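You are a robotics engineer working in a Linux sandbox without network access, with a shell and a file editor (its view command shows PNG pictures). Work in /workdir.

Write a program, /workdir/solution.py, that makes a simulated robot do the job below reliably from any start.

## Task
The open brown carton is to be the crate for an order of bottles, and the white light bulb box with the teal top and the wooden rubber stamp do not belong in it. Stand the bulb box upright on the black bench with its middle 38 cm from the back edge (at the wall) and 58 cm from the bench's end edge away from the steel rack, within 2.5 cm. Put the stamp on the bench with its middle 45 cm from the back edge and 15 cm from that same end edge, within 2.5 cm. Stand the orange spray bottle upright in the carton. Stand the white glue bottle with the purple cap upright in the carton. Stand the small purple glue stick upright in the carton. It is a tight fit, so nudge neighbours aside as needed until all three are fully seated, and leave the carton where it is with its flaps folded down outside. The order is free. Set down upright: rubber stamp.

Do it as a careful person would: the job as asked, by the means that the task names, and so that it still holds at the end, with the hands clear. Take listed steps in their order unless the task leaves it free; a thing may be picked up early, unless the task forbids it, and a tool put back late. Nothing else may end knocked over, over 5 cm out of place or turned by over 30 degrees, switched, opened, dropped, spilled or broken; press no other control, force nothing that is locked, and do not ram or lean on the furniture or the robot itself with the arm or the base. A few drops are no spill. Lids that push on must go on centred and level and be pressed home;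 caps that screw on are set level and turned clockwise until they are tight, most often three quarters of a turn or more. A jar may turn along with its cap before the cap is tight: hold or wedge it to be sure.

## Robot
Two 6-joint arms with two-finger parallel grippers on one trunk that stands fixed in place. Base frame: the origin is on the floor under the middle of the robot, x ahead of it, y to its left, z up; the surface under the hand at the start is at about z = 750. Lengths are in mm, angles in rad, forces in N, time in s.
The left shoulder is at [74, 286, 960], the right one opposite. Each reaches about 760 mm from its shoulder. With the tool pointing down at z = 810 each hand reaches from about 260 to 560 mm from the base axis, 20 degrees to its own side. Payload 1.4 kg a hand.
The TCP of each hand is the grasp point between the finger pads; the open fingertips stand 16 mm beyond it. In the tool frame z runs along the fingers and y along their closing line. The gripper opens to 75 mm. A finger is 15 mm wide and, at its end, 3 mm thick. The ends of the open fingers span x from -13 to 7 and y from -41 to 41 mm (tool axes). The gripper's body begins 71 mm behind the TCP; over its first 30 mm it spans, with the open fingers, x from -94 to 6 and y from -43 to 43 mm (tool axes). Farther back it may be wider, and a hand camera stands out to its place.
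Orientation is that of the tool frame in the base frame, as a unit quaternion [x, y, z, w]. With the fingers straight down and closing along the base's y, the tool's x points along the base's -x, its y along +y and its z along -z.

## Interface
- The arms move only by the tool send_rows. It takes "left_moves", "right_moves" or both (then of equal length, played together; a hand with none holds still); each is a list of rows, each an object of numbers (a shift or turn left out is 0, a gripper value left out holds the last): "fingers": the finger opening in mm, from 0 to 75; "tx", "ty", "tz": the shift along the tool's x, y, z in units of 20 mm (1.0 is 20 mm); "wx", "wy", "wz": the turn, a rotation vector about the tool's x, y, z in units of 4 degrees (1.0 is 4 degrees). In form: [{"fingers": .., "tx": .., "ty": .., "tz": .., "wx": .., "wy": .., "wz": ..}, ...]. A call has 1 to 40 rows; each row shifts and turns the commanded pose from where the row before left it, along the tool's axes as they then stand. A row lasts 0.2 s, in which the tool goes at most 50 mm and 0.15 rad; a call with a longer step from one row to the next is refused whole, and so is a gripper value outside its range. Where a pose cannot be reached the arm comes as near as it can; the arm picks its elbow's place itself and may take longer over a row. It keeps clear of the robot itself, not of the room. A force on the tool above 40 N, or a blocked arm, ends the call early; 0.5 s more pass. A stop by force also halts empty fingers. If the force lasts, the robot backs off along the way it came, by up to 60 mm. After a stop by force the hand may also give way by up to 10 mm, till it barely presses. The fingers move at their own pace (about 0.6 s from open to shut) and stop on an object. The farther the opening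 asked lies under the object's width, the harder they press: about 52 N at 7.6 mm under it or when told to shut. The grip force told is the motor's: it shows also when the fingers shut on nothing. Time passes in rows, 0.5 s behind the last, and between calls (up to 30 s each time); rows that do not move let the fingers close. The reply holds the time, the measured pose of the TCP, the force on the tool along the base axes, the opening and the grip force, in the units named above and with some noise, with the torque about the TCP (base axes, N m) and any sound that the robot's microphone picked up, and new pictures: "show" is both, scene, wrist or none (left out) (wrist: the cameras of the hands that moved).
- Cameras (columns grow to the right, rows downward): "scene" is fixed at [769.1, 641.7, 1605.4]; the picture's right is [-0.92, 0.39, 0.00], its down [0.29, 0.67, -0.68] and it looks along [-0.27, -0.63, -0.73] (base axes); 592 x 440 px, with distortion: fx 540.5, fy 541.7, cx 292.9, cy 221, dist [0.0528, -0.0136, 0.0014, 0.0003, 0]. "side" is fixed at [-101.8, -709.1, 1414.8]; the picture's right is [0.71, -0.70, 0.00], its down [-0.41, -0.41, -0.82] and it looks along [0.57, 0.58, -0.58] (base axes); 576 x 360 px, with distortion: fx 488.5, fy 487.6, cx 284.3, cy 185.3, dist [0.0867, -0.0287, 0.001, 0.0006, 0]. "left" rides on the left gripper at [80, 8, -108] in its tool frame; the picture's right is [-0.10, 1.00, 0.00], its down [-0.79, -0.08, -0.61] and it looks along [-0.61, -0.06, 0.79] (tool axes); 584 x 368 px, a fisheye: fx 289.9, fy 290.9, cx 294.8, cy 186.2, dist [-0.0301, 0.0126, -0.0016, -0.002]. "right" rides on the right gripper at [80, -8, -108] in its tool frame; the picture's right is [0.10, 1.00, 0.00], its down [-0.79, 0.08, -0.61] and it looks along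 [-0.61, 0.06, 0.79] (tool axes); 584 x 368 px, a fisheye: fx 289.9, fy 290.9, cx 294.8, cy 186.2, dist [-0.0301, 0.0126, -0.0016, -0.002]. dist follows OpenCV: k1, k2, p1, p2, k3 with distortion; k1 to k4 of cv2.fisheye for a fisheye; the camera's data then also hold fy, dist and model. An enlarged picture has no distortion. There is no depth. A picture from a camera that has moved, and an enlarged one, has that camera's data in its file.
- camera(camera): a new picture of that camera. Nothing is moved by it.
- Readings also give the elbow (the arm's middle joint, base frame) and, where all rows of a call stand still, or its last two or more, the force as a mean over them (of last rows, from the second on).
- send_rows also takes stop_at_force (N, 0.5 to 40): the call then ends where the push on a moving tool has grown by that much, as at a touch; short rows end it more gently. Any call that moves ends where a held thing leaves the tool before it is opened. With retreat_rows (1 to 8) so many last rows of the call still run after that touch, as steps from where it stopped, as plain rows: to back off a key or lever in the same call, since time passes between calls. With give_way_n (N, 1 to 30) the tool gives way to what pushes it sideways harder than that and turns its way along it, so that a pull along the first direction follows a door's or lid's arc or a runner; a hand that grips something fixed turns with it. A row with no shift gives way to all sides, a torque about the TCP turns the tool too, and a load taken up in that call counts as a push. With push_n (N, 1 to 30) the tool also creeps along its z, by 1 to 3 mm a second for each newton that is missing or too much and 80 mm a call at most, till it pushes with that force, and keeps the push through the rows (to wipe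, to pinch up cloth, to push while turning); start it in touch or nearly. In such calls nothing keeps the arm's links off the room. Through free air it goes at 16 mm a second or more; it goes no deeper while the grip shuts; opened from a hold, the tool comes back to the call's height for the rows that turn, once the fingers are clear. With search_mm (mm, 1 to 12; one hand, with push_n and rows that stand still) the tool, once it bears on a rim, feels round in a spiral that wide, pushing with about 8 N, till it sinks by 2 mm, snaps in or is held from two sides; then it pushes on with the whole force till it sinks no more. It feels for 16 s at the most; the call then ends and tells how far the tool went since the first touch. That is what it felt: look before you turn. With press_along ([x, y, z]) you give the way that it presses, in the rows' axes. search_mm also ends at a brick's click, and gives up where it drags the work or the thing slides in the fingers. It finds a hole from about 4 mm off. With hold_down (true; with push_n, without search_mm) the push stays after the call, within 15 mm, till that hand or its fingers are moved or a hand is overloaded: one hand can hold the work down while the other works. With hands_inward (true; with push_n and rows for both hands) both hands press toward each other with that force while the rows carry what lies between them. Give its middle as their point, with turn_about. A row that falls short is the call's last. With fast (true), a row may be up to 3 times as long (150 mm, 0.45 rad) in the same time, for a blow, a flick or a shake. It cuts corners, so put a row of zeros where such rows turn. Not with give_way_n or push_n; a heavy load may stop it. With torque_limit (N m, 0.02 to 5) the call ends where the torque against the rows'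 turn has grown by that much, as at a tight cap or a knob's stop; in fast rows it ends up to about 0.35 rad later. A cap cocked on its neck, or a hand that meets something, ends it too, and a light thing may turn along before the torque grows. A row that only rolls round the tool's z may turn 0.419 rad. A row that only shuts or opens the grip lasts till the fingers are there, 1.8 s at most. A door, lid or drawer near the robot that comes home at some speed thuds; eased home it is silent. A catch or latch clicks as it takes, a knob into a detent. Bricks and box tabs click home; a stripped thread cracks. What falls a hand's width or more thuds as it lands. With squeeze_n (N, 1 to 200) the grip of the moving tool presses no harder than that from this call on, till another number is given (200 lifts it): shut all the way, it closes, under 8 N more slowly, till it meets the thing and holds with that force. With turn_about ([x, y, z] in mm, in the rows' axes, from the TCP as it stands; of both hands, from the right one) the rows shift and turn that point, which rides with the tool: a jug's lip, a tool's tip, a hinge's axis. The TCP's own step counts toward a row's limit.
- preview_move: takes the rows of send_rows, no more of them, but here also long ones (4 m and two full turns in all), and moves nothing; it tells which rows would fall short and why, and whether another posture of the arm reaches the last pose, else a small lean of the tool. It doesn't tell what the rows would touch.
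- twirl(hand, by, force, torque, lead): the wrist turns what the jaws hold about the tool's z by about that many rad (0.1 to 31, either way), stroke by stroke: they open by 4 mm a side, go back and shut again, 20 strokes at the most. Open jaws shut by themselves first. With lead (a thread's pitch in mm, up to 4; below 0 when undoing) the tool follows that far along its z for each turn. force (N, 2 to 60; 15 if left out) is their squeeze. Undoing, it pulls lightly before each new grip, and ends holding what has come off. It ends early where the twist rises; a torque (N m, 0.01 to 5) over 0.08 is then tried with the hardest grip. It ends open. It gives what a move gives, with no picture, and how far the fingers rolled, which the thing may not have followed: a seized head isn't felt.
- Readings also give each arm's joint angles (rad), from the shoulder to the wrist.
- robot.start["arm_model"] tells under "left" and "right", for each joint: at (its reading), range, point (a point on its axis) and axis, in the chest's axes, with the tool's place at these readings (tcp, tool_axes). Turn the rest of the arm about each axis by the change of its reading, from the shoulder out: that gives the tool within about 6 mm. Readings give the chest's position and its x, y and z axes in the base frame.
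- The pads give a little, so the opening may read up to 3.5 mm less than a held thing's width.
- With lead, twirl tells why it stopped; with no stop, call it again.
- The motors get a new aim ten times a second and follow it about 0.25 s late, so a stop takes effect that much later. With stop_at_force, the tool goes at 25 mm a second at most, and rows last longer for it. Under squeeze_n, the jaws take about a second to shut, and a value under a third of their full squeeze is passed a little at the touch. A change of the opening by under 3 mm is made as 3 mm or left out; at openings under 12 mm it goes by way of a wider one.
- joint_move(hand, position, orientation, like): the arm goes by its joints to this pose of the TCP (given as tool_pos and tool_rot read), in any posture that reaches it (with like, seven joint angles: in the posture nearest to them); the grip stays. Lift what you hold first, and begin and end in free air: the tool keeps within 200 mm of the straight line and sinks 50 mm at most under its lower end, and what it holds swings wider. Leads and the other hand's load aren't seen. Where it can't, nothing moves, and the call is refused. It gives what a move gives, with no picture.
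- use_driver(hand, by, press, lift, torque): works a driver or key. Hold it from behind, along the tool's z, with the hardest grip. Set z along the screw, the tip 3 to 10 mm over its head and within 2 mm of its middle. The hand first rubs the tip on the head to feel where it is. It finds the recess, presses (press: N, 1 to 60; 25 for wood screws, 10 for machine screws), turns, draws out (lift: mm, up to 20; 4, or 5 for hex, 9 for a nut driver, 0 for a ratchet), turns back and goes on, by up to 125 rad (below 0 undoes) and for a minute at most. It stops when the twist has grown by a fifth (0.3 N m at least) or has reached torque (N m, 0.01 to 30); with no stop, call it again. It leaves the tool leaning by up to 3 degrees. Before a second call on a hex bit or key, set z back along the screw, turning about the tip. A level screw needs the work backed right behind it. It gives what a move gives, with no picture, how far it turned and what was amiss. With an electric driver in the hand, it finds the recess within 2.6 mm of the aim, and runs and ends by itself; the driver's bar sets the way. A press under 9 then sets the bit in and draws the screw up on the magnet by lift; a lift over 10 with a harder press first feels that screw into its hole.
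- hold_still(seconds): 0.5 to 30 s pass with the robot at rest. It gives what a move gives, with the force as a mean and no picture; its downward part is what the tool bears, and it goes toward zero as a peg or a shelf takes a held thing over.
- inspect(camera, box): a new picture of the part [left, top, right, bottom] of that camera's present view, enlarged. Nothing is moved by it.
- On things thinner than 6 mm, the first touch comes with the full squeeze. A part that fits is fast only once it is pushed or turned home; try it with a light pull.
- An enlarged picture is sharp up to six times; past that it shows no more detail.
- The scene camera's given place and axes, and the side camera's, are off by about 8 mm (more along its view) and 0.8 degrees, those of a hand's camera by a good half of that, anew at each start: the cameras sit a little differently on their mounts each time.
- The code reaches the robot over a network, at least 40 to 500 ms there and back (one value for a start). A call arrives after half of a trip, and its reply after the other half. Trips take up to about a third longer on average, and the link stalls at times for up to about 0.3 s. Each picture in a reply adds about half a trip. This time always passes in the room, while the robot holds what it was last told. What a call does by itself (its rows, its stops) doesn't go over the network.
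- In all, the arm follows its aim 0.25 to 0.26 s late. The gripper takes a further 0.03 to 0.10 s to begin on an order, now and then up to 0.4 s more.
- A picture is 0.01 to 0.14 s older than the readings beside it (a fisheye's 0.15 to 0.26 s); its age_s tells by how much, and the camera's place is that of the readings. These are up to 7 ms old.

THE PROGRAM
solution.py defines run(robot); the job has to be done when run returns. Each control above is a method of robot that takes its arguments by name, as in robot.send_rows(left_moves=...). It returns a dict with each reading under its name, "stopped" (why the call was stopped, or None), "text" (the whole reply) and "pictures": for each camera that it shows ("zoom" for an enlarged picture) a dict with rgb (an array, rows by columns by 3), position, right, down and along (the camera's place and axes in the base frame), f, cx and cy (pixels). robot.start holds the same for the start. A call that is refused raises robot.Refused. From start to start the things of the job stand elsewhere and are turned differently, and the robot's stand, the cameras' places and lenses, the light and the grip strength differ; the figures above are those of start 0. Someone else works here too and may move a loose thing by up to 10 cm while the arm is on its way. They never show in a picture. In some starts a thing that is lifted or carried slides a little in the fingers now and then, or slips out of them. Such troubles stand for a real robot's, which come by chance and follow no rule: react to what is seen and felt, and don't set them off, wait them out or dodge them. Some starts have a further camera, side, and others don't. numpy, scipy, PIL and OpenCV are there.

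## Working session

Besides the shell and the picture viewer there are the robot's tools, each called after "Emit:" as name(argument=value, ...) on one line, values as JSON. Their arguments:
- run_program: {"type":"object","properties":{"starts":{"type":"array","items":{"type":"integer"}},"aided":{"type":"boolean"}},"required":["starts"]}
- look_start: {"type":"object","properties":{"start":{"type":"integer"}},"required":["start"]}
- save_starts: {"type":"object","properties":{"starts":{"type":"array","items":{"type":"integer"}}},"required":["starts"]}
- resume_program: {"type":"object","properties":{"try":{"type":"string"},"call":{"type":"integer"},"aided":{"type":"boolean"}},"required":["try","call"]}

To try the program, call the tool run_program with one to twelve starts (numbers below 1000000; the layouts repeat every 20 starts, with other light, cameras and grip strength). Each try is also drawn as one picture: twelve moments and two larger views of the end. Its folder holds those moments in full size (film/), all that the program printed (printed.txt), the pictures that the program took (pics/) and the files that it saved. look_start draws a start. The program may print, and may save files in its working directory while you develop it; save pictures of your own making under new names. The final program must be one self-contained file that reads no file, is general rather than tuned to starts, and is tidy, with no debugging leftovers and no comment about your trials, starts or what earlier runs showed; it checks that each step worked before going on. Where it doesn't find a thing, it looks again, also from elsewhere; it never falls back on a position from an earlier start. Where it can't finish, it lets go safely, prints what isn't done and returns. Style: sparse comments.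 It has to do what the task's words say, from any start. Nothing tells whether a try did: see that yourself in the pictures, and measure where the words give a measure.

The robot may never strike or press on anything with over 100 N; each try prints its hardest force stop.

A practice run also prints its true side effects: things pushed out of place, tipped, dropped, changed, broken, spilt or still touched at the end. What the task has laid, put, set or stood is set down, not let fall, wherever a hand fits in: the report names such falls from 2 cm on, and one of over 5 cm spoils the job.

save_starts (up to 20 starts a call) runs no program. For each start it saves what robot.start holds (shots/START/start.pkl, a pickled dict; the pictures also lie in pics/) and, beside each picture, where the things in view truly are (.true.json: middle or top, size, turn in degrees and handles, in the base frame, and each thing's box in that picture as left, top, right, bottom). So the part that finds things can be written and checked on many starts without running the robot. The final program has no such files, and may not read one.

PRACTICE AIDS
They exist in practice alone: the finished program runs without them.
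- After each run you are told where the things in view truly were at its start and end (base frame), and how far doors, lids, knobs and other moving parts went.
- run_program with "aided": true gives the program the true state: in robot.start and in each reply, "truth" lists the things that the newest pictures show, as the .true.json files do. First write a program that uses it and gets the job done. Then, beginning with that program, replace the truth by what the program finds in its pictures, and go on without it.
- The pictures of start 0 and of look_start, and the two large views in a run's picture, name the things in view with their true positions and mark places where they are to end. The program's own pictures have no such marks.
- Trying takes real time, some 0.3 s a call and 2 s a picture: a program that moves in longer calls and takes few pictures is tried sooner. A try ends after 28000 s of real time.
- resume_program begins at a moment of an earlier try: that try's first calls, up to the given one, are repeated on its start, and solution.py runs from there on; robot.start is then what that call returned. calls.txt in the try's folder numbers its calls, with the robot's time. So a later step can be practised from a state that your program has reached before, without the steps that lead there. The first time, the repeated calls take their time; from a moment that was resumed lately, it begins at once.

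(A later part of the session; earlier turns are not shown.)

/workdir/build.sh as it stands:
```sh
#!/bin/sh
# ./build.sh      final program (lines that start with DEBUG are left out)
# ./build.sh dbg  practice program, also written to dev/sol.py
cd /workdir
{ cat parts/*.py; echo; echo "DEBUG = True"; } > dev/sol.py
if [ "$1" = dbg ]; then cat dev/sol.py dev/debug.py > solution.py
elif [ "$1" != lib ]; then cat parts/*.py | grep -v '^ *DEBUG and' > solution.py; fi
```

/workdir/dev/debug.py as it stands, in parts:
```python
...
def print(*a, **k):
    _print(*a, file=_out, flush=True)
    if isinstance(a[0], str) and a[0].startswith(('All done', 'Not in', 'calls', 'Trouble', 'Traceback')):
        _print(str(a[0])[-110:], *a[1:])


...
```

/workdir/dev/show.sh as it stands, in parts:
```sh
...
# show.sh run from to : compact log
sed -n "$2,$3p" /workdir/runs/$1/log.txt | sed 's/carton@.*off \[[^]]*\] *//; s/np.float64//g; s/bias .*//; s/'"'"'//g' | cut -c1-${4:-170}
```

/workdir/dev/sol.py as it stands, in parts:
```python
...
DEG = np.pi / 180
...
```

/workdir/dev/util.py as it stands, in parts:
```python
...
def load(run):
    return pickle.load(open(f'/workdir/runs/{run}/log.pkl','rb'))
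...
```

Emit:
run_program(starts=[20461,934573], aided=true)

```text
start 20461: the program ran to its end; ended at 1096 s after 378 calls; force stops 0; side effects: order carton was pushed out of place; picture: runs/018_start20461/film.png
truly, at the start (base frame, mm): light bulb box middle [402.0, 22.0, 808.0], turned -90.0 degrees; black bench top top [710.0, 40.0, 750.0], turned -90.0 degrees; rubber stamp middle [451.0, 71.0, 792.0], turned -90.0 degrees; small spray bottle middle [320.0, 239.0, 862.0], turned 166.0 degrees; glue bottle middle [376.0, -227.0, 837.0], turned -126.0 degrees; glue stick middle [478.0, -126.0, 798.0], turned -12.0 degrees; small spray bottle trigger middle [350.0, 232.0, 930.0], turned to -0.0 degrees (shut 0.0, open 20.0); order carton left flap middle [389.0, 91.0, 846.0], turned to 255.0 degrees (shut 0.0, open 125.0); order carton front flap middle [364.0, -16.0, 843.0], turned to 255.0 degrees (shut 0.0, open 125.0); order carton back flap middle [496.0, 116.0, 843.0], turned to 255.0 degrees (shut 0.0, open 125.0); order carton middle [430.0, 50.0, 810.0], turned -45.0 degrees; order carton right flap middle [471.0, 9.0, 846.0], turned to 255.0 degrees (shut 0.0, open 125.0); sponge middle [540.0, -415.0, 766.0]
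truly, at the end (base frame, mm): light bulb box middle [623.0, -119.0, 805.0], turned -149.0 degrees; black bench top top [710.0, 40.0, 750.0], turned -90.0 degrees; rubber stamp middle [573.0, 156.0, 792.0], turned -50.0 degrees; small spray bottle middle [320.0, 239.0, 862.0], turned 166.0 degrees; glue bottle middle [376.0, -227.0, 837.0], turned -126.0 degrees; glue stick middle [478.0, -126.0, 798.0], turned -12.0 degrees; small spray bottle trigger middle [350.0, 232.0, 930.0], turned to -0.0 degrees (shut 0.0, open 20.0); order carton back flap middle [557.0, 209.0, 843.0], turned to 255.2 degrees (shut 0.0, open 125.0); sponge middle [540.0, -415.0, 766.0]; order carton left flap middle [519.0, 106.0, 846.0], turned to 255.2 degrees (shut 0.0, open 125.0)
truly, parts that move: small spray bottle trigger turns from 0 (shut) to 20 (open) degrees: -0 at the start, -0 to -0 on the way, -0 at the end; order carton left flap turns from 0 (shut) to 125 (open) degrees: 255 at the start, 255 to 255.2 on the way, 255.2 at the end; order carton front flap turns from 0 (shut) to 125 (open) degrees: 255 at the start, 255 to 255.2 on the way, 255.2 at the end; order carton back flap turns from 0 (shut) to 125 (open) degrees: 255 at the start, 255 to 255.2 on the way, 255.2 at the end; order carton right flap turns from 0 (shut) to 125 (open) degrees: 255 at the start, 252.7 to 255 on the way, 252.9 at the end; tape dispenser hub spring slides from 0 (shut) to 3 (open) mm: 1.1 at the start, 1.1 to 1.1 on the way, 1.1 at the end; tape dispenser guard turns from 10 (shut) to 80 (open) degrees: 0 at the start, 0 to 0 on the way, 0 at the end
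Trouble: the hand was held up.
Trouble: the rubber stamp has moved.
Trouble: the rubber stamp has moved.
Trouble: the rubber stamp has moved.
Trouble: the rubber stamp has moved.
Trouble: the rubber stamp has moved.
Trouble: the rubber stamp has moved.
Trouble: the rubber stamp has moved.
Not in place: rubber stamp, glue stick, glue bottle, spray bottle.
calls 378 pics 203 t 1096 cpu 204

start 934573: the program ran to its end; ended at 560 s after 333 calls; force stops 0; side effects: none; picture: runs/018_start934573/film.png
truly, at the start (base frame, mm): light bulb box middle [452.0, -128.0, 808.0], turned -90.0 degrees; black bench top top [760.0, -110.0, 750.0], turned -90.0 degrees; rubber stamp middle [501.0, -79.0, 792.0], turned -90.0 degrees; small spray bottle middle [462.0, 205.0, 862.0], turned -78.0 degrees; glue bottle middle [412.0, -248.0, 837.0], turned 5.0 degrees; glue stick middle [607.0, -471.0, 798.0], turned 83.0 degrees; order carton front flap middle [414.0, -166.0, 843.0], turned to 255.0 degrees (shut 0.0, open 125.0); order carton left flap middle [439.0, -59.0, 846.0], turned to 255.0 degrees (shut 0.0, open 125.0); small spray bottle trigger middle [456.0, 235.0, 930.0], turned to -0.0 degrees (shut 0.0, open 20.0); order carton right flap middle [521.0, -141.0, 846.0], turned to 255.0 degrees (shut 0.0, open 125.0); order carton middle [480.0, -100.0, 810.0], turned -45.0 degrees; order carton back flap middle [546.0, -34.0, 843.0], turned to 255.0 degrees (shut 0.0, open 125.0)
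truly, at the end (base frame, mm): light bulb box middle [670.0, -279.0, 805.0], turned 89.0 degrees; black bench top top [760.0, -110.0, 750.0], turned -90.0 degrees; rubber stamp middle [600.0, 151.0, 789.0], turned -104.0 degrees; small spray bottle middle [500.0, -73.0, 866.0], turned -16.0 degrees; order carton top [479.0, -101.0, 754.0], turned -45.0 degrees; glue bottle middle [445.0, -134.0, 841.0], turned -59.0 degrees; glue stick middle [491.0, -123.0, 802.0], turned 19.0 degrees; order carton front flap middle [413.0, -167.0, 843.0], turned to 255.0 degrees (shut 0.0, open 125.0); small spray bottle trigger middle [470.0, -64.0, 934.0], turned to -0.0 degrees (shut 0.0, open 20.0); order carton right flap middle [520.0, -142.0, 846.0], turned to 255.0 degrees (shut 0.0, open 125.0); order carton left flap middle [438.0, -60.0, 846.0], turned to 255.0 degrees (shut 0.0, open 125.0)
truly, parts that move: order carton front flap turns from 0 (shut) to 125 (open) degrees: 255 at the start, 255 to 255 on the way, 255 at the end; order carton left flap turns from 0 (shut) to 125 (open) degrees: 255 at the start, 255 to 255 on the way, 255 at the end; small spray bottle trigger turns from 0 (shut) to 20 (open) degrees: -0 at the start, -0 to -0 on the way, -0 at the end; order carton right flap turns from 0 (shut) to 125 (open) degrees: 255 at the start, 255 to 255 on the way, 255 at the end; order carton back flap turns from 0 (shut) to 125 (open) degrees: 255 at the start, 255 to 255 on the way, 255 at the end; tape dispenser hub spring slides from 0 (shut) to 3 (open) mm: 1.1 at the start, 1.1 to 1.1 on the way, 1.1 at the end; tape dispenser guard turns from 10 (shut) to 80 (open) degrees: 0 at the start, 0 to 0 on the way, 0 at the end
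All done.
calls 333 pics 208 t 559 cpu 56
```

```bash
cd /workdir && cp dev/final_v5.py solution.py && grep -n "" runs/018_start20461/log.txt | sed 's/np.float64//g; s/bias .*//; s/'"'"'//g' | awk -F: '$1<=110' | grep -v "guess \(box\|glue\|stick\|spray\|carton\)" | cut -c1-210
```

```text
1:   NOTE cameras [scene, right, left, side] [scene, right, left, side]
30:   guess stamp [466.  91. 753.] 45 0 share 0 score 0.0
31:   guess stamp [466.  91. 753.] 90 0 share 0 score 0.0
32:   guess stamp [466.  91. 753.] 135 0 share 0 score 0.0
33:   guess stamp [466.  91. 753.] -180 0 share 0 score 0.0
34:   guess stamp [437.  27. 753.] 45 0 share 0.73 score 0.32
35:   guess stamp [437.  27. 753.] 90 0 share 0 score 0.0
36:   guess stamp [437.  27. 753.] 135 0 share 0 score 0.0
37:   guess stamp [437.  27. 753.] -180 0 share 0 score 0.0
38:   look [left] {carton: 0.35, box: 0.85, spray: 0.19}
39:   look [left] {carton: 0.12, box: 0.21, stick: 0.1, glue: 0.53}
40:   look [left] {carton: 0.12, box: 0.07, stick: 0.08, glue: 0.14, spray: 0.22}
41:   look [left] {carton: 0.19, box: 0.07, stick: 0.14, glue: 0.26, spray: 0.15}
42:   look [left] {carton: 0.44, spray: 0.28}
43:   look [right] {carton: 0.85, box: 0.93, stick: 0.93, glue: 0.7, spray: 0.89}
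44:   look [right] {carton: 0.72, box: 0.78, spray: 0.72}
45:   look [right] {carton: 0.83, box: 0.93, spray: 0.8}
46:   look [right] {carton: 0.75, box: 0.87, stick: 0.93, glue: 0.93, spray: 0.68}
47:   look [right] {carton: 0.91, box: 0.85, stick: 0.93, spray: 0.91}
48:   bench 572.0 408.0 0.0 scores 21.6 21.5
49:   look [scene, side, left, right] {carton: 0.69, box: 0.47, stick: 0.77, glue: 0.82, spray: 0.66}
60:   #1 call 36 t=132 carton@[430.  50.] 45.0 off [ 7.7 14.2] | box [ 0.3 -0.4  0.7] y1 l0.1/0 | stick [1.2 1.2 0.2] y0 l0.1/0 | glue [ 1.6  0.4 -0.1] y-0 l0.1/0 | spray [-0.8 -0.3 -0.1] y0 l0.2/0
71:   guess stamp [459.  90. 753.] 45 0 share 0.63 score 0.26
72:   guess stamp [459.  90. 753.] 90 0 share 0.66 score 0.26
73:   guess stamp [459.  90. 753.] 135 0 share 0.69 score 0.27
74:   guess stamp [459.  90. 753.] -180 0 share 0.69 score 0.28
75:   guess stamp [434.  26. 753.] 45 0 share 0 score 0.0
76:   guess stamp [434.  26. 753.] 90 0 share 0 score 0.0
77:   guess stamp [434.  26. 753.] 135 0 share 0 score 0.0
78:   guess stamp [434.  26. 753.] -180 0 share 0 score 0.0
79:   look [scene, side, left, right] {carton: 0.69, box: 0.53, stick: 0.77, glue: 0.73, spray: 0.66}
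80:   #2 call 40 t=132 carton@[430.  50.] 45.0 off [ 9.  14.1] | box [-1.  -1.5  0.9] y1 l0.0/0 | stamp [ 1.2  1.5 -0.2] y82 l0.2/0 | stick [1.1 1.4 0.2] y0 l0.1/0 | glue [ 1.6  0.8 -0.2] y-0 l0.1/0 | spray [-0
81:   NOTE drills {tip: [], move: []}
82:PLAN box right  7.1 0.7 tilt 40 [  0.  12. 103.] [ 629. -107.  750.] 0
83:   look [scene, side, right] {carton: 0.86, box: 0.9, stamp: 0.81, stick: 0.96, glue: 0.83, spray: 0.88}
84:   #3 call 45 t=170 carton@[430.  50.] 45.0 off [ 9.  14.3] | box [ 0.1 -0.1  0.8] y-0 l0.1/0
85:   glide miss [1.1 0.3 0.6] 
86:   look [scene, side, right] {carton: 0.82, box: 0.88, stamp: 0.92, stick: 0.96, spray: 0.8}
87:   #4 call 49 t=176 carton@[430.  50.] 45.0 off [ 8.9 14.8] | box [ 0.1 -0.5  0.8] y-1 l0.1/0
88:   glide miss [1.1 0.9 0.5] 
89:   look [scene, side, right] {carton: 0.81, box: 0.72, stamp: 0.9, stick: 0.96, spray: 0.82}
90:   #5 call 53 t=181 carton@[430.  50.] 45.0 off [ 8.8 15. ] | box [ 0.3 -0.2  0.8] y0 l0.2/0
91:   shut 58.5
92:   look [scene, side, right] {carton: 0.82, stamp: 0.87, stick: 0.96, glue: 0.91, spray: 0.9}
93:   held 0.79
94:   #6 call 59 t=195 carton@[430.  50.] 45.0 off [ 8.7 14.8] | box [ 0.1 -0.   1.7] y-2 l0.1/1
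95:   look [scene, side, right] {carton: 0.89, stick: 0.95, glue: 0.82, spray: 0.87}
96:   held 0.86
97:   #7 call 64 t=205 carton@[430.  50.] 45.0 off [ 8.7 14.6] | box [ 0.2 -2.8 -0.2] y-0 l1.5/2
98:   glide miss [ 1.5 -0.2  1.6] 
99:   look [scene, side, right] {carton: 0.88, stick: 0.96, glue: 0.82, spray: 0.87}
100:   held 0.92
101:   #8 call 70 t=213 carton@[430.  50.] 45.0 off [ 8.6 14.5] | box [1.1 0.2 0.8] y-0 l0.2/0
102:   look [scene, side, right] {carton: 0.87, stick: 0.96, glue: 0.8, spray: 0.87}
103:   held 0.91
104:   #9 call 75 t=219 carton@[430.  50.] 45.0 off [ 8.6 14.4] | box [ 3.1  0.8 -0.7] y-1 l0.2/0
105:   down [ 5.8  3.4 -0.6] -0.7 0.2
106:   look [scene, side, right] {carton: 0.9, box: 0.97, stick: 0.96, glue: 0.8, spray: 0.87}
107:   #10 call 81 t=230 carton@[430.  50.] 45.0 off [ 9.6 14. ] | box [ 1.3  1.2 -0.2] y-1 l0.1/0
108:   look [scene, side, left, right] {carton: 0.71, box: 0.7, stick: 0.76, glue: 0.74, spray: 0.66}
109:   #11 call 87 t=243 carton@[430.  50.] 45.0 off [ 9.8 13.5] | box [ 1.3  1.3 -0.1] y-1 l0.1/0 | stamp [ 0.4  1.6 -0.2] y82 l0.2/0 | stick [1.2 1.  0.2] y0 l0.1/0 | glue [ 1.4  0.2 -0.2] y0 l0.1/0 | spray [
110:PLAN stamp left  2.1 0.9 tilt 20 [ 0.  0. 62.] [559. 323. 750.] 0
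```

```bash
cd /workdir && cat dev/util.py
./build.sh lib; cat > dev/t_cal.py <<'E'
from util import *
import json
def first_world(run):
    """the world as it is before the arms are calibrated: things from the log's final state, cameras reset"""
    e=[x for x in load(run) if x['n']==0][0]
    return e
if __name__=='__main__':
    L=load(sys.argv[1]); e=L[0]
    print(e.keys(), [v['camera'] for v in e['views']])
    for k,v in e['state'].items():
        if isinstance(k,tuple): print(k,(v/DEG).round(1) if v.ndim==1 else v[:3,3].round(1))
E
cd dev && python t_cal.py 018_start20461; ls ../runs/018_start20461/pics | head -30
```

```text
import sys,pickle,json,time,glob
sys.path.insert(0,'/workdir/dev')
import sol
from sol import *
np.set_printoptions(precision=2,suppress=True,linewidth=170)
NAMES={'order carton':'carton','light bulb box':'box','rubber stamp':'stamp','glue stick':'stick','glue bottle':'glue','small spray bottle':'spray'}
def true_poses(T):
    out={}
    for t in T:
        n=NAMES.get(t['name'])
        if not n: continue
        yaw=t['yaw']*DEG+(np.pi/2 if n=='carton' else 0)
        P=shift(t['centre'][0],t['centre'][1],t['foot_top_z'][0])@turn(Z,yaw)
        if n=='spray': P=P@shift(8.3)
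        out[n]=P
    return out
def shot(k):
    d=pickle.load(open(f'/workdir/shots/{k}/start.pkl','rb')); T={}
    for f in glob.glob(f'/workdir/shots/{k}/pics/*.true.json'):
        for t in json.load(open(f))['things']: T[t['name']]=t
    return d,true_poses(T.values())
def mkview(cam,r,pic=None,gains=None):
    pic=pic or r['pictures'][cam]
    return View(cam,pic,grey_gains(pic['rgb']) if gains is None else gains,{h:read_joints(r,h) for h in SIDES},{h:r[h+'_grip_width'] for h in SIDES})
def err(n,P,T):
    d=between(T,P); per=THINGS[n].period
    return np.r_[d[:3],0 if per==1 else ((heading(P)-heading(T))/DEG+per/2)%per-per/2]
def draw(w,v,scale=1):
    im=cv2.resize(np.clip(v.image,0,255).astype(np.uint8),None,fx=scale,fy=scale,interpolation=cv2.INTER_CUBIC)
    eye=v.pose if v.pose is not None else w.eye(v)
    B=w.scenery(v,eye)
    for i,n in enumerate(w.things):
        l=v.outline(B,i)
        if not len(l): continue
        noise=np.hypot(.5,.5*v.focal[0]/l.depth)
        o,e=v.edges(l,2*noise)
        for p,a,b,s in zip(l.pixels,o,e,noise):
            c=(0,255,0) if b>.5 and abs(a)<2.5*s else (255,0,0) if b<=.5 else (255,255,0)
            cv2.circle(im,tuple(int(round(x)) for x in ((p+.5)*scale-.5)*16),16,c,-1,cv2.LINE_AA,4)
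    return im
def sheet(ims,path,cols=3):
    H=max(i.shape[0] for i in ims);W=max(i.shape[1] for i in ims)
    ims=[np.pad(i,((0,H-i.shape[0]),(0,W-i.shape[1]),(0,0))) for i in ims]
    ims+=[ims[0]*0]*(-len(ims)%cols)
    cv2.imwrite(path,np.vstack([np.hstack(ims[i:i+cols]) for i in range(0,len(ims),cols)])[...,::-1])
def unpack(d):
    v=View.__new__(View); v.__dict__.update(d); v.image=cv2.imdecode(d['image'],1).astype(np.float32); return v
def load(run):
    return pickle.load(open(f'/workdir/runs/{run}/log.pkl','rb'))
def truth_in(e,state):
    """true poses moved into the filter's frame (upright things only)"""
    T=true_poses([t for t in e['truth'].values()])
    off=(state['carton']-T['carton'])[:3,3]*[1,1,0]
    return {n:shift(*off)@P for n,P in T.items() if e['truth'][n].get('tilt',0)<3}
dict_keys(['n', 'state', 'cov', 'truth', 'views']) ['left', 'left', 'left', 'left', 'left', 'right', 'right', 'right', 'right', 'right']
('right', 'base') [27.6  5.5 -9.1]
('right', 'joints') [ 0.4  0.  -0.3  4.8 -1.2  1. ]
('left', 'base') [-1.6 34.6 16.9]
('left', 'joints') [ 0.1 -4.8 -2.   2.3 -5.6 -6. ]
000_left.json
000_left.png
000_right.json
000_right.png
000_scene.json
000_scene.png
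000_side.json
000_side.png
008_scene.json
008_scene.png
009_side.json
009_side.png
013_left.json
013_left.png
016_left.json
016_left.png
019_left.json
019_left.png
022_left.json
022_left.png
025_left.json
025_left.png
032_right.json
032_right.png
035_right.json
035_right.png
038_right.json
038_right.png
041_right.json
041_right.png
```

Emit:
save_starts(starts=[20461])

```text
shots/20461: start.pkl, pics/000_scene.true.json, pics/000_right.true.json, pics/000_left.true.json, pics/000_side.true.json
```

```bash
cd /workdir && ls && ls parts dev && wc -l parts/* solution.py && cat build.sh
```

```text
build.sh
dev
parts
parts_v1
parts_v2
parts_v3
parts_v4
pics
runs
shots
solution.py
start0
t.png
dev:
armerr.py
base.py
brief.py
debug.py
e1.py
edit.py
events.py
final_v5.py
k0.py
k1.py
m1.png
m2.png
mont.py
o1.txt
o2.txt
p_collect.py
p_fric.py
p_shape.py
shape.json
shapefit.py
show.sh
sol.py
summ.py
t.png
t1.py
t2.py
t3.py
t52.py
t59.py
t_b2.py
t_bench.py
t_box.py
t_cal.py
t_col.py
t_find.py
t_fr.py
t_knob.py
t_lie.py
t_plan.py
t_post.py
t_refind.py
t_shape2.py
t_share.py
t_spray.py
t_stamp.py
tile.py
util.py
views.pkl
vis0.py
w2.py
w3.py
warp.py

parts:
1_geometry.py
2_shapes.py
3_vision.py
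4_world.py
5_planning.py
6_arm.py
7_job.py
   145 parts/1_geometry.py
   192 parts/2_shapes.py
   219 parts/3_vision.py
   405 parts/4_world.py
   384 parts/5_planning.py
   119 parts/6_arm.py
   477 parts/7_job.py
  1929 solution.py
  3870 total
#!/bin/sh
# ./build.sh      final program (lines that start with DEBUG are left out)
# ./build.sh dbg  practice program, also written to dev/sol.py
cd /workdir
{ cat parts/*.py; echo; echo "DEBUG = True"; } > dev/sol.py
if [ "$1" = dbg ]; then cat dev/sol.py dev/debug.py > solution.py
elif [ "$1" != lib ]; then cat parts/*.py | grep -v '^ *DEBUG and' > solution.py; fi
```

```bash
cd /workdir && cat parts/4_world.py
```

```text
# ---------------------------------------------------------------- what is known of the bench

def spread_of(across, up, tilt, spin):
    return np.array([across, across, up, tilt * DEG, tilt * DEG, spin * DEG])


STANDING, LOOSE = spread_of(8, 0.3, 0.2, 12), spread_of(10, 6, 8, 12)
HELD, DRIFT = spread_of(2, 2, 1.5, 2), spread_of(0.4, 0, 0, 0.2)
BLOOM = 1.0  # pixels by which a light background eats into the dark bench


def moved(value, step):
    return nudge(value, step) if value.ndim == 2 else value + step


def camera_pose(picture):
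    pose = np.eye(4)
    pose[:3] = np.stack([picture[key] for key in ("right", "down", "along", "position")], 1)
    return pose


def read_joints(reply, hand):
    return np.delete(reply[f"{hand}_joint angles"], 2)


def hand_bodies(tool, opening):
    return [(PALM, tool), (HAND_CAMERA, tool)] + [
        (finger, tool @ shift(y=side * opening / 2)) for side, finger in FINGERS.items()]


def middle_of(name, pose):
    return apply(pose, SOLIDS[name].centre[None])[0]


def bottom_of(name, pose):
    return apply(pose, SOLIDS[name].corners)[:, Z].min()


def nearest_turn(pose, other):
    """The pose, or the same turned half round if that is nearer to the other."""
    return pose if pose[:3, X] @ other[:3, X] > 0 else pose @ turn(Z, np.pi)


def lying(name, degrees=360):
    """The thing on one side after another, centred over the origin."""
    poses = turn(X, 90 * DEG) @ turn(Z, np.arange(0, degrees, THINGS[name].sides) * DEG)
    return [shift(*-middle_of(name, pose)[:2], -bottom_of(name, pose)) @ pose for pose in poses]


class World:
    """A Kalman filter over the cameras, the arms' errors and the things' poses."""

    def __init__(self, state=(), covariance=np.zeros((0, 0)), bench=None):
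        self.state, self.covariance, self.bench = dict(state), covariance.copy(), bench

    def copy(self):
        return World(self.state, self.covariance, self.bench)

    def adopt(self, other):
        self.state, self.covariance = other.state, other.covariance

    def mount_cameras(self, start):
        for camera, picture in start["pictures"].items():
            if camera in SIDES:
                tool = link_poses(camera, read_joints(start, camera))[-1]
                self.add(camera, inverse(tool) @ camera_pose(picture), spread_of(3.5, 4, 0.45, 0.45))
                self.add((camera, "base"), np.eye(4), spread_of(8, 8, 0.1, 0.1))
                self.add((camera, "joints"), np.zeros(6), np.array([1, 1.2, 1.2, 3, 3, 3]) * DEG)
            else:
                self.add(camera, camera_pose(picture), spread_of(8, 8, 0.7, 0.7))

    def slot(self, key):
        return 6 * list(self.state).index(key) + np.arange(6)

    def add(self, key, value, spread):
        self.drop(key)
        self.state[key] = value
        self.covariance = np.pad(self.covariance, (0, 6))
        self.loosen(key, spread)

    def drop(self, key):
        if key in self.state:
            self.covariance = np.delete(np.delete(self.covariance, self.slot(key), 0), self.slot(key), 1)
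            del self.state[key]

    def loosen(self, key, spread):
        self.covariance[self.slot(key), self.slot(key)] += spread ** 2

    @property
    def things(self):
        return {name: self.state[name] for name in THINGS if name in self.state}

    def links(self, hand, joints):
        """True poses of the links and the tool at these readings."""
        base = self.state[hand, "base"]
        return [base @ pose for pose in link_poses(hand, joints + self.state[hand, "joints"])]

    def joints(self, hand, tool):
        """The readings at which the tool truly has this pose."""
        return joints_for(hand, inverse(self.state[hand, "base"]) @ tool) - self.state[hand, "joints"]

    def arm_bodies(self, hand, joints, opening):
        *links, tool = self.links(hand, joints)
        return list(zip((UPPER_ARM_BODY, FOREARM_BODY, WRIST_BODY), links)) + hand_bodies(tool, opening)

    def eye(self, view):
        pose = self.state[view.camera]
        if view.camera in SIDES:
            pose = self.links(view.camera, view.joints[view.camera])[-1] @ pose
        return nudge(pose, self.state.get(view, np.zeros(6)))

    def eye_slopes(self, view):
        slopes, pose = np.zeros((6, len(self.covariance))), self.eye(view)
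        for key in (view, view.camera, (view.camera, "base"), (view.camera, "joints")):
            if key in self.state:
                varied = World({**self.state, key: moved(self.state[key], 1e-4 * np.eye(6))})
                slopes[:, self.slot(key)] = between(pose, varied.eye(view)).T / 1e-4
        return slopes

    def scenery(self, view, eye):
        """The things, then the robot's parts, with their poses in the camera's frame."""
        bodies = [(SOLIDS[name], pose) for name, pose in self.things.items()]
        for hand in SIDES:
            bodies += [(solid, pose) for solid, pose in
                       self.arm_bodies(hand, view.joints[hand], view.openings[hand])
                       if hand != view.camera or solid is PALM or solid in FINGERS.values()]
        bodies += [(solid, np.eye(4)) for solid in TRUNK]
        return [(solid, inverse(eye) @ pose) for solid, pose in bodies]

    def outlines(self, view, names):
        """Each thing's outline, and the slopes of its points along their normals over the state."""
        eye, eye_slopes = self.eye(view), self.eye_slopes(view)
        bodies = self.scenery(view, eye)
        for name in names:
            line = view.outline(bodies, list(self.things).index(name))
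            if len(line) < 8:
                continue
            pose = self.state[name]
            points = apply(pose, line.points)
            probes = view.project(apply(inverse(eye), points + 0.01 * np.eye(3)[:, None]))
            slope = ((probes - line.pixels) * line.normals).sum(-1).T / 0.01
            slopes = -np.hstack([slope, np.cross(points - eye[:3, 3], slope)]) @ eye_slopes
            slopes[:, self.slot(name)] += np.hstack([slope, np.cross(points - pose[:3, 3], slope)])
            yield name, line, slopes

    def fit(self, views, names):
        """Fits the outlines of these things. Gives the share of each outline that was found."""
        for view in views:
            self.add(view, np.zeros(6), view.unsteadiness)
        prior, knowledge = dict(self.state), np.linalg.inv(self.covariance)
        change, information, shares = np.zeros(len(knowledge)), knowledge, {}
        for attempt in range(7):
            rows, settled = [], attempt > 0
            for view in views:
                for name, line, slopes in self.outlines(view, names):
                    noise = np.hypot(0.5, 0.5 * view.focal[0] / line.depth)
                    doubt = np.sqrt(((slopes @ self.covariance) * slopes).sum(1)) * 0.5 ** attempt
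                    settled &= np.median(doubt / noise) < 2
                    offset, evidence = view.edges(line, np.hypot(doubt, 2 * noise))
                    rows.append((slopes, offset + slopes @ change, noise, doubt, evidence,
                                 np.full(len(line), min(1.0, 40 / len(line))), np.full(len(line), name)))
            if not rows:
                break
            slopes, offset, noise, doubt, evidence, worth, owner = map(np.concatenate, zip(*rows))
            for narrowing in (1.5, 1.0, 0.7, 0.5, 0.35, 0.25):
                width = np.hypot(narrowing * doubt, 1.5 * noise)
                weight = worth * evidence / noise ** 2 / (1 + ((offset - slopes @ change) / width) ** 2) ** 2
                information = knowledge + (slopes.T * weight) @ slopes
                change = np.linalg.solve(information, slopes.T @ (weight * offset))
            self.state = {key: moved(value, step) for (key, value), step in zip(prior.items(), change.reshape(-1, 6))}
            found = evidence * (abs(offset - slopes @ change) < 2.5 * noise)
            shares = {name: (found @ (worth * (owner == name)) + 3) / (worth[owner == name].sum() + 6)
                      for name in names if worth[owner == name].sum() >= 15}
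            if settled:
                break
        self.covariance = np.linalg.inv(information)
        for view in views:
            view.pose = self.eye(view)
            self.drop(view)
        return shares

    def agreement(self, name, views):
        index = list(self.things).index(name)
        scores = [view.match(self.scenery(view, self.eye(view)), index, 1)[0] for view in views]
        return np.nanmean(scores) if np.isfinite(scores).any() else 0.0

    def in_carton(self, points):
        if "carton" not in self.state:
            return False
        local = apply(inverse(self.state["carton"]), points[..., None, :])[..., 0, :2]
        return (abs(local) < CARTON_INSIDE).all(-1)

    def packed(self, name):
        return name in self.state and self.in_carton(middle_of(name, self.state[name]))

    def floor_at(self, point):
        return BENCH_Z + CARTON_FLOOR * self.in_carton(point)

    def height(self, name):
        pose = self.state[name]
        return bottom_of(name, pose) - self.floor_at(middle_of(name, pose))

    def stands(self, name):
        return lean(self.state[name]) < 6 * DEG and abs(self.height(name)) < 8

    def lies(self, name):
        return abs(lean(self.state[name]) - 90 * DEG) < 10 * DEG and abs(self.height(name)) < 8

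    def may_be_at(self, name, point):
        """The carton stands on the bench where both arms get at it, the other things where one does."""
        if self.bench is not None:
            x, y, _ = apply(inverse(self.bench), point[None])[0]
            if not (-BENCH_DEPTH - 20 < x < 0 and y < 20):
                return False
        reach = [norm(point[:2] - arm_base(hand)[:2]) for hand in SIDES]
        return point[X] > 100 and (max(reach) if name == "carton" else min(reach)) < 850

    def guesses(self, name, view, rests):
        """Scored poses at which a thing would explain a patch of its colour."""
        solid, thing, eye = SOLIDS[name], THINGS[name], self.eye(view)
        keys = [part.corners for part in solid.parts if part.colour == thing.colour]
        keys = keys if name == "box" else [np.vstack(keys)]
        bodies = self.scenery(view, eye)
        carton = bodies[:int(name != "carton")]
        middles, areas = view.patches(thing.colour)
        taken = cast_rays(bodies, view.rays(middles))[1] == thing.colour if len(areas) else []
        patches = [(middle, area) for middle, area, known in zip(middles, areas, taken) if area > 12 and not known]

        def reached(pixel, height):
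            ray = eye[:3, :3] @ view.rays(pixel[None])[0]
            return eye[:3, 3] + ray * (height - eye[Z, 3]) / min(ray[Z], -1e-3)

        for (middle, area), rest, key in itertools.product(patches, rests, keys):
            mark, girth = (key.min(0) + key.max(0))[None] / 2, np.sort(np.ptp(key, axis=0))
            height = BENCH_Z + apply(rest, mark)[0, Z]
            point = reached(middle, height)
            scale = view.focal[0] / norm(point - eye[:3, 3])
            if name == "stamp" and self.in_carton(point):
                continue
            if not (self.may_be_at(name, point) and 0.06 < area / (girth[1] * girth[2] * scale ** 2) < 6):
                continue
            for yaw in np.arange(0, thing.period if lean(rest) < 0.1 else 360, 22.5) * DEG:
                turned = turn(Z, yaw) @ rest
                placed = shift(*(point - apply(turned, mark)[0])) @ turned
                score, slide = view.match(carton + [(solid, inverse(eye) @ placed)], len(carton),
                                          0.3 * girth[2] * scale + 2)
                if score > 0.2:
                    spot = reached(middle + slide, height)
                    yield score, shift(*(spot - point) + [0, 0, self.floor_at(spot) - BENCH_Z]) @ placed

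    def knob_guesses(self, views):
        """Scored poses in the carton at which a light ball stands out against the dark."""
        places = combinations(np.arange(-69, 70, 3), np.arange(-33, 34, 3))
        poses = self.state["carton"] @ shift(*places, CARTON_FLOOR)
        circle, total, count = ring(0, 1)[:, :2], 0, 12
        for view in views:
            eye = self.eye(view)
            centres = apply(inverse(eye), poses[:, :3, 3] + [0, 0, KNOB_Z])
            radii = (KNOB_RADIUS * view.focal[0] / norm(centres))[:, None, None]
            rings = np.stack([view.project(centres)[:, None] + k * radii * circle for k in (0.7, 1.25)])
            depth = cast_rays(self.scenery(view, eye), view.rays(rings.reshape(-1, 2)))[0]
            seen = (view.shows(rings) & (depth.reshape(rings.shape[:3]) > norm(centres)[:, None])).all(0)
            inner, outer = map(view.sample, rings)
            rise = np.clip(np.log((inner.mean(-1) + 6) / (outer.mean(-1) + 6)) / 0.4, -0.5, 1)
            total, count = total + (seen * rise * likeness(inner, WOOD)).sum(1), count + seen.sum(1)
        return [(score, pose @ turn(Z, yaw * DEG)) for score, pose in zip(total / count, poses)
                for yaw in range(0, 180, 45) if score > 0.25]

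    def attempt(self, name, pose, spread, views):
        """Fits one thing from a guess. Gives the share of its outline that was found, and the outcome."""
        trial = self.copy()
        trial.add(name, pose, spread)
        return trial.fit(views, [name]).get(name, 0), trial

    def confirm(self, name, pose, spread, views, known, bonus=1.0):
        """Like attempt, with a score that is zero if the thing isn't there."""
        share, trial = self.attempt(name, pose, spread, views)
        score = share * trial.agreement(name, views) * (1 if trial.stands(name) or trial.lies(name) else 0.65)
        middle = middle_of(name, trial.state[name])[None]
        apart = all(SOLIDS[other].distance(apply(inverse(trial.state[other]), middle)) > 5
                    for other in known - {name})
        least = 0.4 if name == "stamp" and not trial.packed(name) else 0.17
        DEBUG and print("   guess", name, pose[:3, 3].round(), round(heading(pose) / DEG), round(lean(pose) / DEG), "share", round(share, 2), "score", round(score, 2))
        return bonus * score * (apart and share > 0.55 and score > least), trial

    def find(self, name, views, known):
        """Looks for a thing where it was, and all over these pictures; it may have fallen since."""
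        blank, outcomes, tried, rests = self.copy(), [], [], [np.eye(4)]
        blank.drop(name)
        if name in self.state:
            outcomes = [blank.confirm(name, self.state[name], spread, views, known, 1.1)
                        for spread in (STANDING, LOOSE)]
            rests += lying(name, THINGS[name].period) if name != "carton" else []
        guesses = [guess for view in views for guess in blank.guesses(name, view, rests)]
        if name == "stamp":
            guesses += blank.knob_guesses(views)
        for _, pose in sorted(guesses, key=lambda guess: -guess[0]):
            steps = [between(pose, other) for other in tried]
            if len(tried) < 8 and not any(norm(step[:3]) < 20 and norm(step[3:]) < 0.6 for step in steps):
                tried.append(pose)
                outcomes.append(blank.confirm(name, pose, STANDING if lean(pose) < 0.1 else LOOSE, views, known))
        score, best = max(outcomes, key=lambda outcome: outcome[0], default=(0, None))
        if score:
            self.adopt(best)
        return score > 0

    def observe(self, views, names):
        """Takes in new pictures. Gives the things that they confirm, and those that they contradict."""
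        for name in names:
            self.loosen(name, DRIFT)
        trial = self.copy()
        shares = trial.fit(views, names)
        lost = [name for name, share in shares.items() if share < 0.5]
        DEBUG and print("   look", [view.camera for view in views], {name: round(float(share), 2) for name, share in shares.items()})
        if lost:
            trial = self.copy()
            trial.fit(views, [name for name in names if name not in lost])
        self.adopt(trial)
        return set(shares) - set(lost), lost

    def follow(self, name, slips, views):
        """Fits a held thing where it is expected, or else where it may have slipped to."""
        expected = self.state[name]
        share, trial = self.attempt(name, expected, HELD, views)
        DEBUG and print("   held", round(share, 2))
        dim = self.packed(name) and middle_of(name, expected)[Z] < BENCH_Z + CARTON_RIM
        if 0 < share < 0.75 and not dim:
            others = [self.attempt(name, expected, LOOSE, views)]
            if others[0][0] < 0.75:
                ratings = [World({**self.state, name: slip}).agreement(name, views) for slip in slips]
                others += [self.attempt(name, slip, LOOSE, views) for slip in slips[np.argsort(ratings)[-3:]]]
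            best = max(others, key=lambda other: other[0])
            DEBUG and print("   held or", [round(other[0], 2) for other in others])
            if best[0] > max(share + 0.1, 0.65):
                share, trial = best
        self.add(name, trial.state[name] if share > 0.5 else expected, HELD)

    def rest(self, name):
        """A thing that was let go of nearly upright comes to stand exactly so."""
        pose, spread = self.state[name], LOOSE / 3
        if lean(pose) < 10 * DEG:
            x, y, _ = middle_of(name, pose)
            upright = shift(0, 0, self.floor_at(pose[:3, 3])) @ turn(Z, heading(pose))
            pose, spread = shift(*([x, y] - middle_of(name, upright)[:2])) @ upright, spread_of(2.5, 0.3, 0.2, 3)
        self.add(name, pose, spread)

    def bench_sight(self, view, x, y):
        """The colours at these places on the bench top, and whether they are in plain view."""
        eye = self.eye(view)
        points = apply(inverse(eye), np.stack([x, y, np.full(x.shape, BENCH_Z)], -1))
        pixels = view.project(points)
        hit = cast_rays(self.scenery(view, eye), unit(points.reshape(-1, 3)))[1].reshape(x.shape)
        return view.sample(pixels), (view.shows(pixels) & (hit == NOTHING)).astype(np.uint8)

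    def edge_map(self, views, axis, across, along):
        """How clearly the colour changes at each of these places, going along a base axis."""
        total = count = 0
        grid = np.meshgrid(across, along)
        for view in views:
            eye = self.eye(view)[:3, 3] - [0, 0, BENCH_Z]
            pixel = ((grid[0] - eye[axis]) ** 2 + eye[Z] ** 2) / (eye[Z] * view.focal[0])
            places = grid[0] - BLOOM * pixel, grid[1]
            colours, seen = self.bench_sight(view, places[axis], places[1 - axis])
            weight = cv2.erode(seen, np.ones((3, 13), np.uint8)) * (grid[0] > eye[axis])
            change = norm(cv2.filter2D(colours, -1, np.array([[-1, -1, 0, 1, 1]]) / 2))
            total = total + weight * change / (cv2.dilate(change, np.ones((1, 21), np.uint8)) + 25)
            count = count + weight
        return total / (count + 0.5)

    def find_bench(self, views):
        """The frame at the corner between the back edge and the end edge away from the rack."""
        x, y = self.state["carton"][:2, 3]
        yaws = np.arange(-12, 12.1, 0.25) * DEG

        def lines(axis, across, along, middle):
            clarity = self.edge_map(views, axis, across, along)
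            slopes = np.tan(yaws) * (1 if axis == Y else -1)
            columns = np.arange(len(across)) + np.rint(np.outer(slopes, along - middle) / 3).astype(int)[..., None]
            sums = clarity[np.arange(len(along))[:, None], np.clip(columns, 0, len(across) - 1)].sum(1)
            return sums.max(1), across[sums.argmax(1)]

        back_score, back = lines(X, np.arange(x + 200, x + 800, 3), np.arange(y - 400, y + 400, 10), y)
        end_score, end = lines(Y, np.arange(y + 120, y + 750, 3), np.arange(x - 250, x + 400, 10), x)
        best = np.argmax(back_score + end_score)
        DEBUG and print("   bench", back[best] - x, end[best] - y, round(yaws[best] / DEG, 2), "scores", back_score[best].round(1), end_score[best].round(1))
        if min(back_score[best], end_score[best]) < 5:
            return None
        return (shift(x, y, BENCH_Z) @ turn(Z, yaws[best])
                @ shift(*np.array([back[best] - x, end[best] - y]) * np.cos(yaws[best])))

    def find_clutter(self, view, bench):
        """Low blocks over whatever else lies on the bench."""
        x, y = np.meshgrid(np.arange(25 - BENCH_DEPTH, -100, 5), np.arange(-1050, -25, 5))
        x, y = np.moveaxis(apply(bench, np.stack([x, y, 0 * x], -1))[..., :2], -1, 0)
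        colours, seen = self.bench_sight(view, x, y)
        red, yellow, light = tints(cv2.blur(colours, (3, 3)))
        odd = cv2.erode(seen, np.ones((5, 5), np.uint8)) * (np.hypot(red, yellow) > 0.4) * (light > 25)
        count, labels, stats, _ = cv2.connectedComponentsWithStats(cv2.dilate(odd, np.ones((3, 3), np.uint8)))
        for label in range(1, count):
            if stats[label, cv2.CC_STAT_AREA] > 60:
                spot = np.stack([x[labels == label], y[labels == label]], 1).astype(np.float32)
                corners = cv2.boxPoints(cv2.minAreaRect(spot))
                yield Solid(Part(PLAIN, [(*corner, BENCH_Z + z) for corner in corners for z in (0, 45)]))
```

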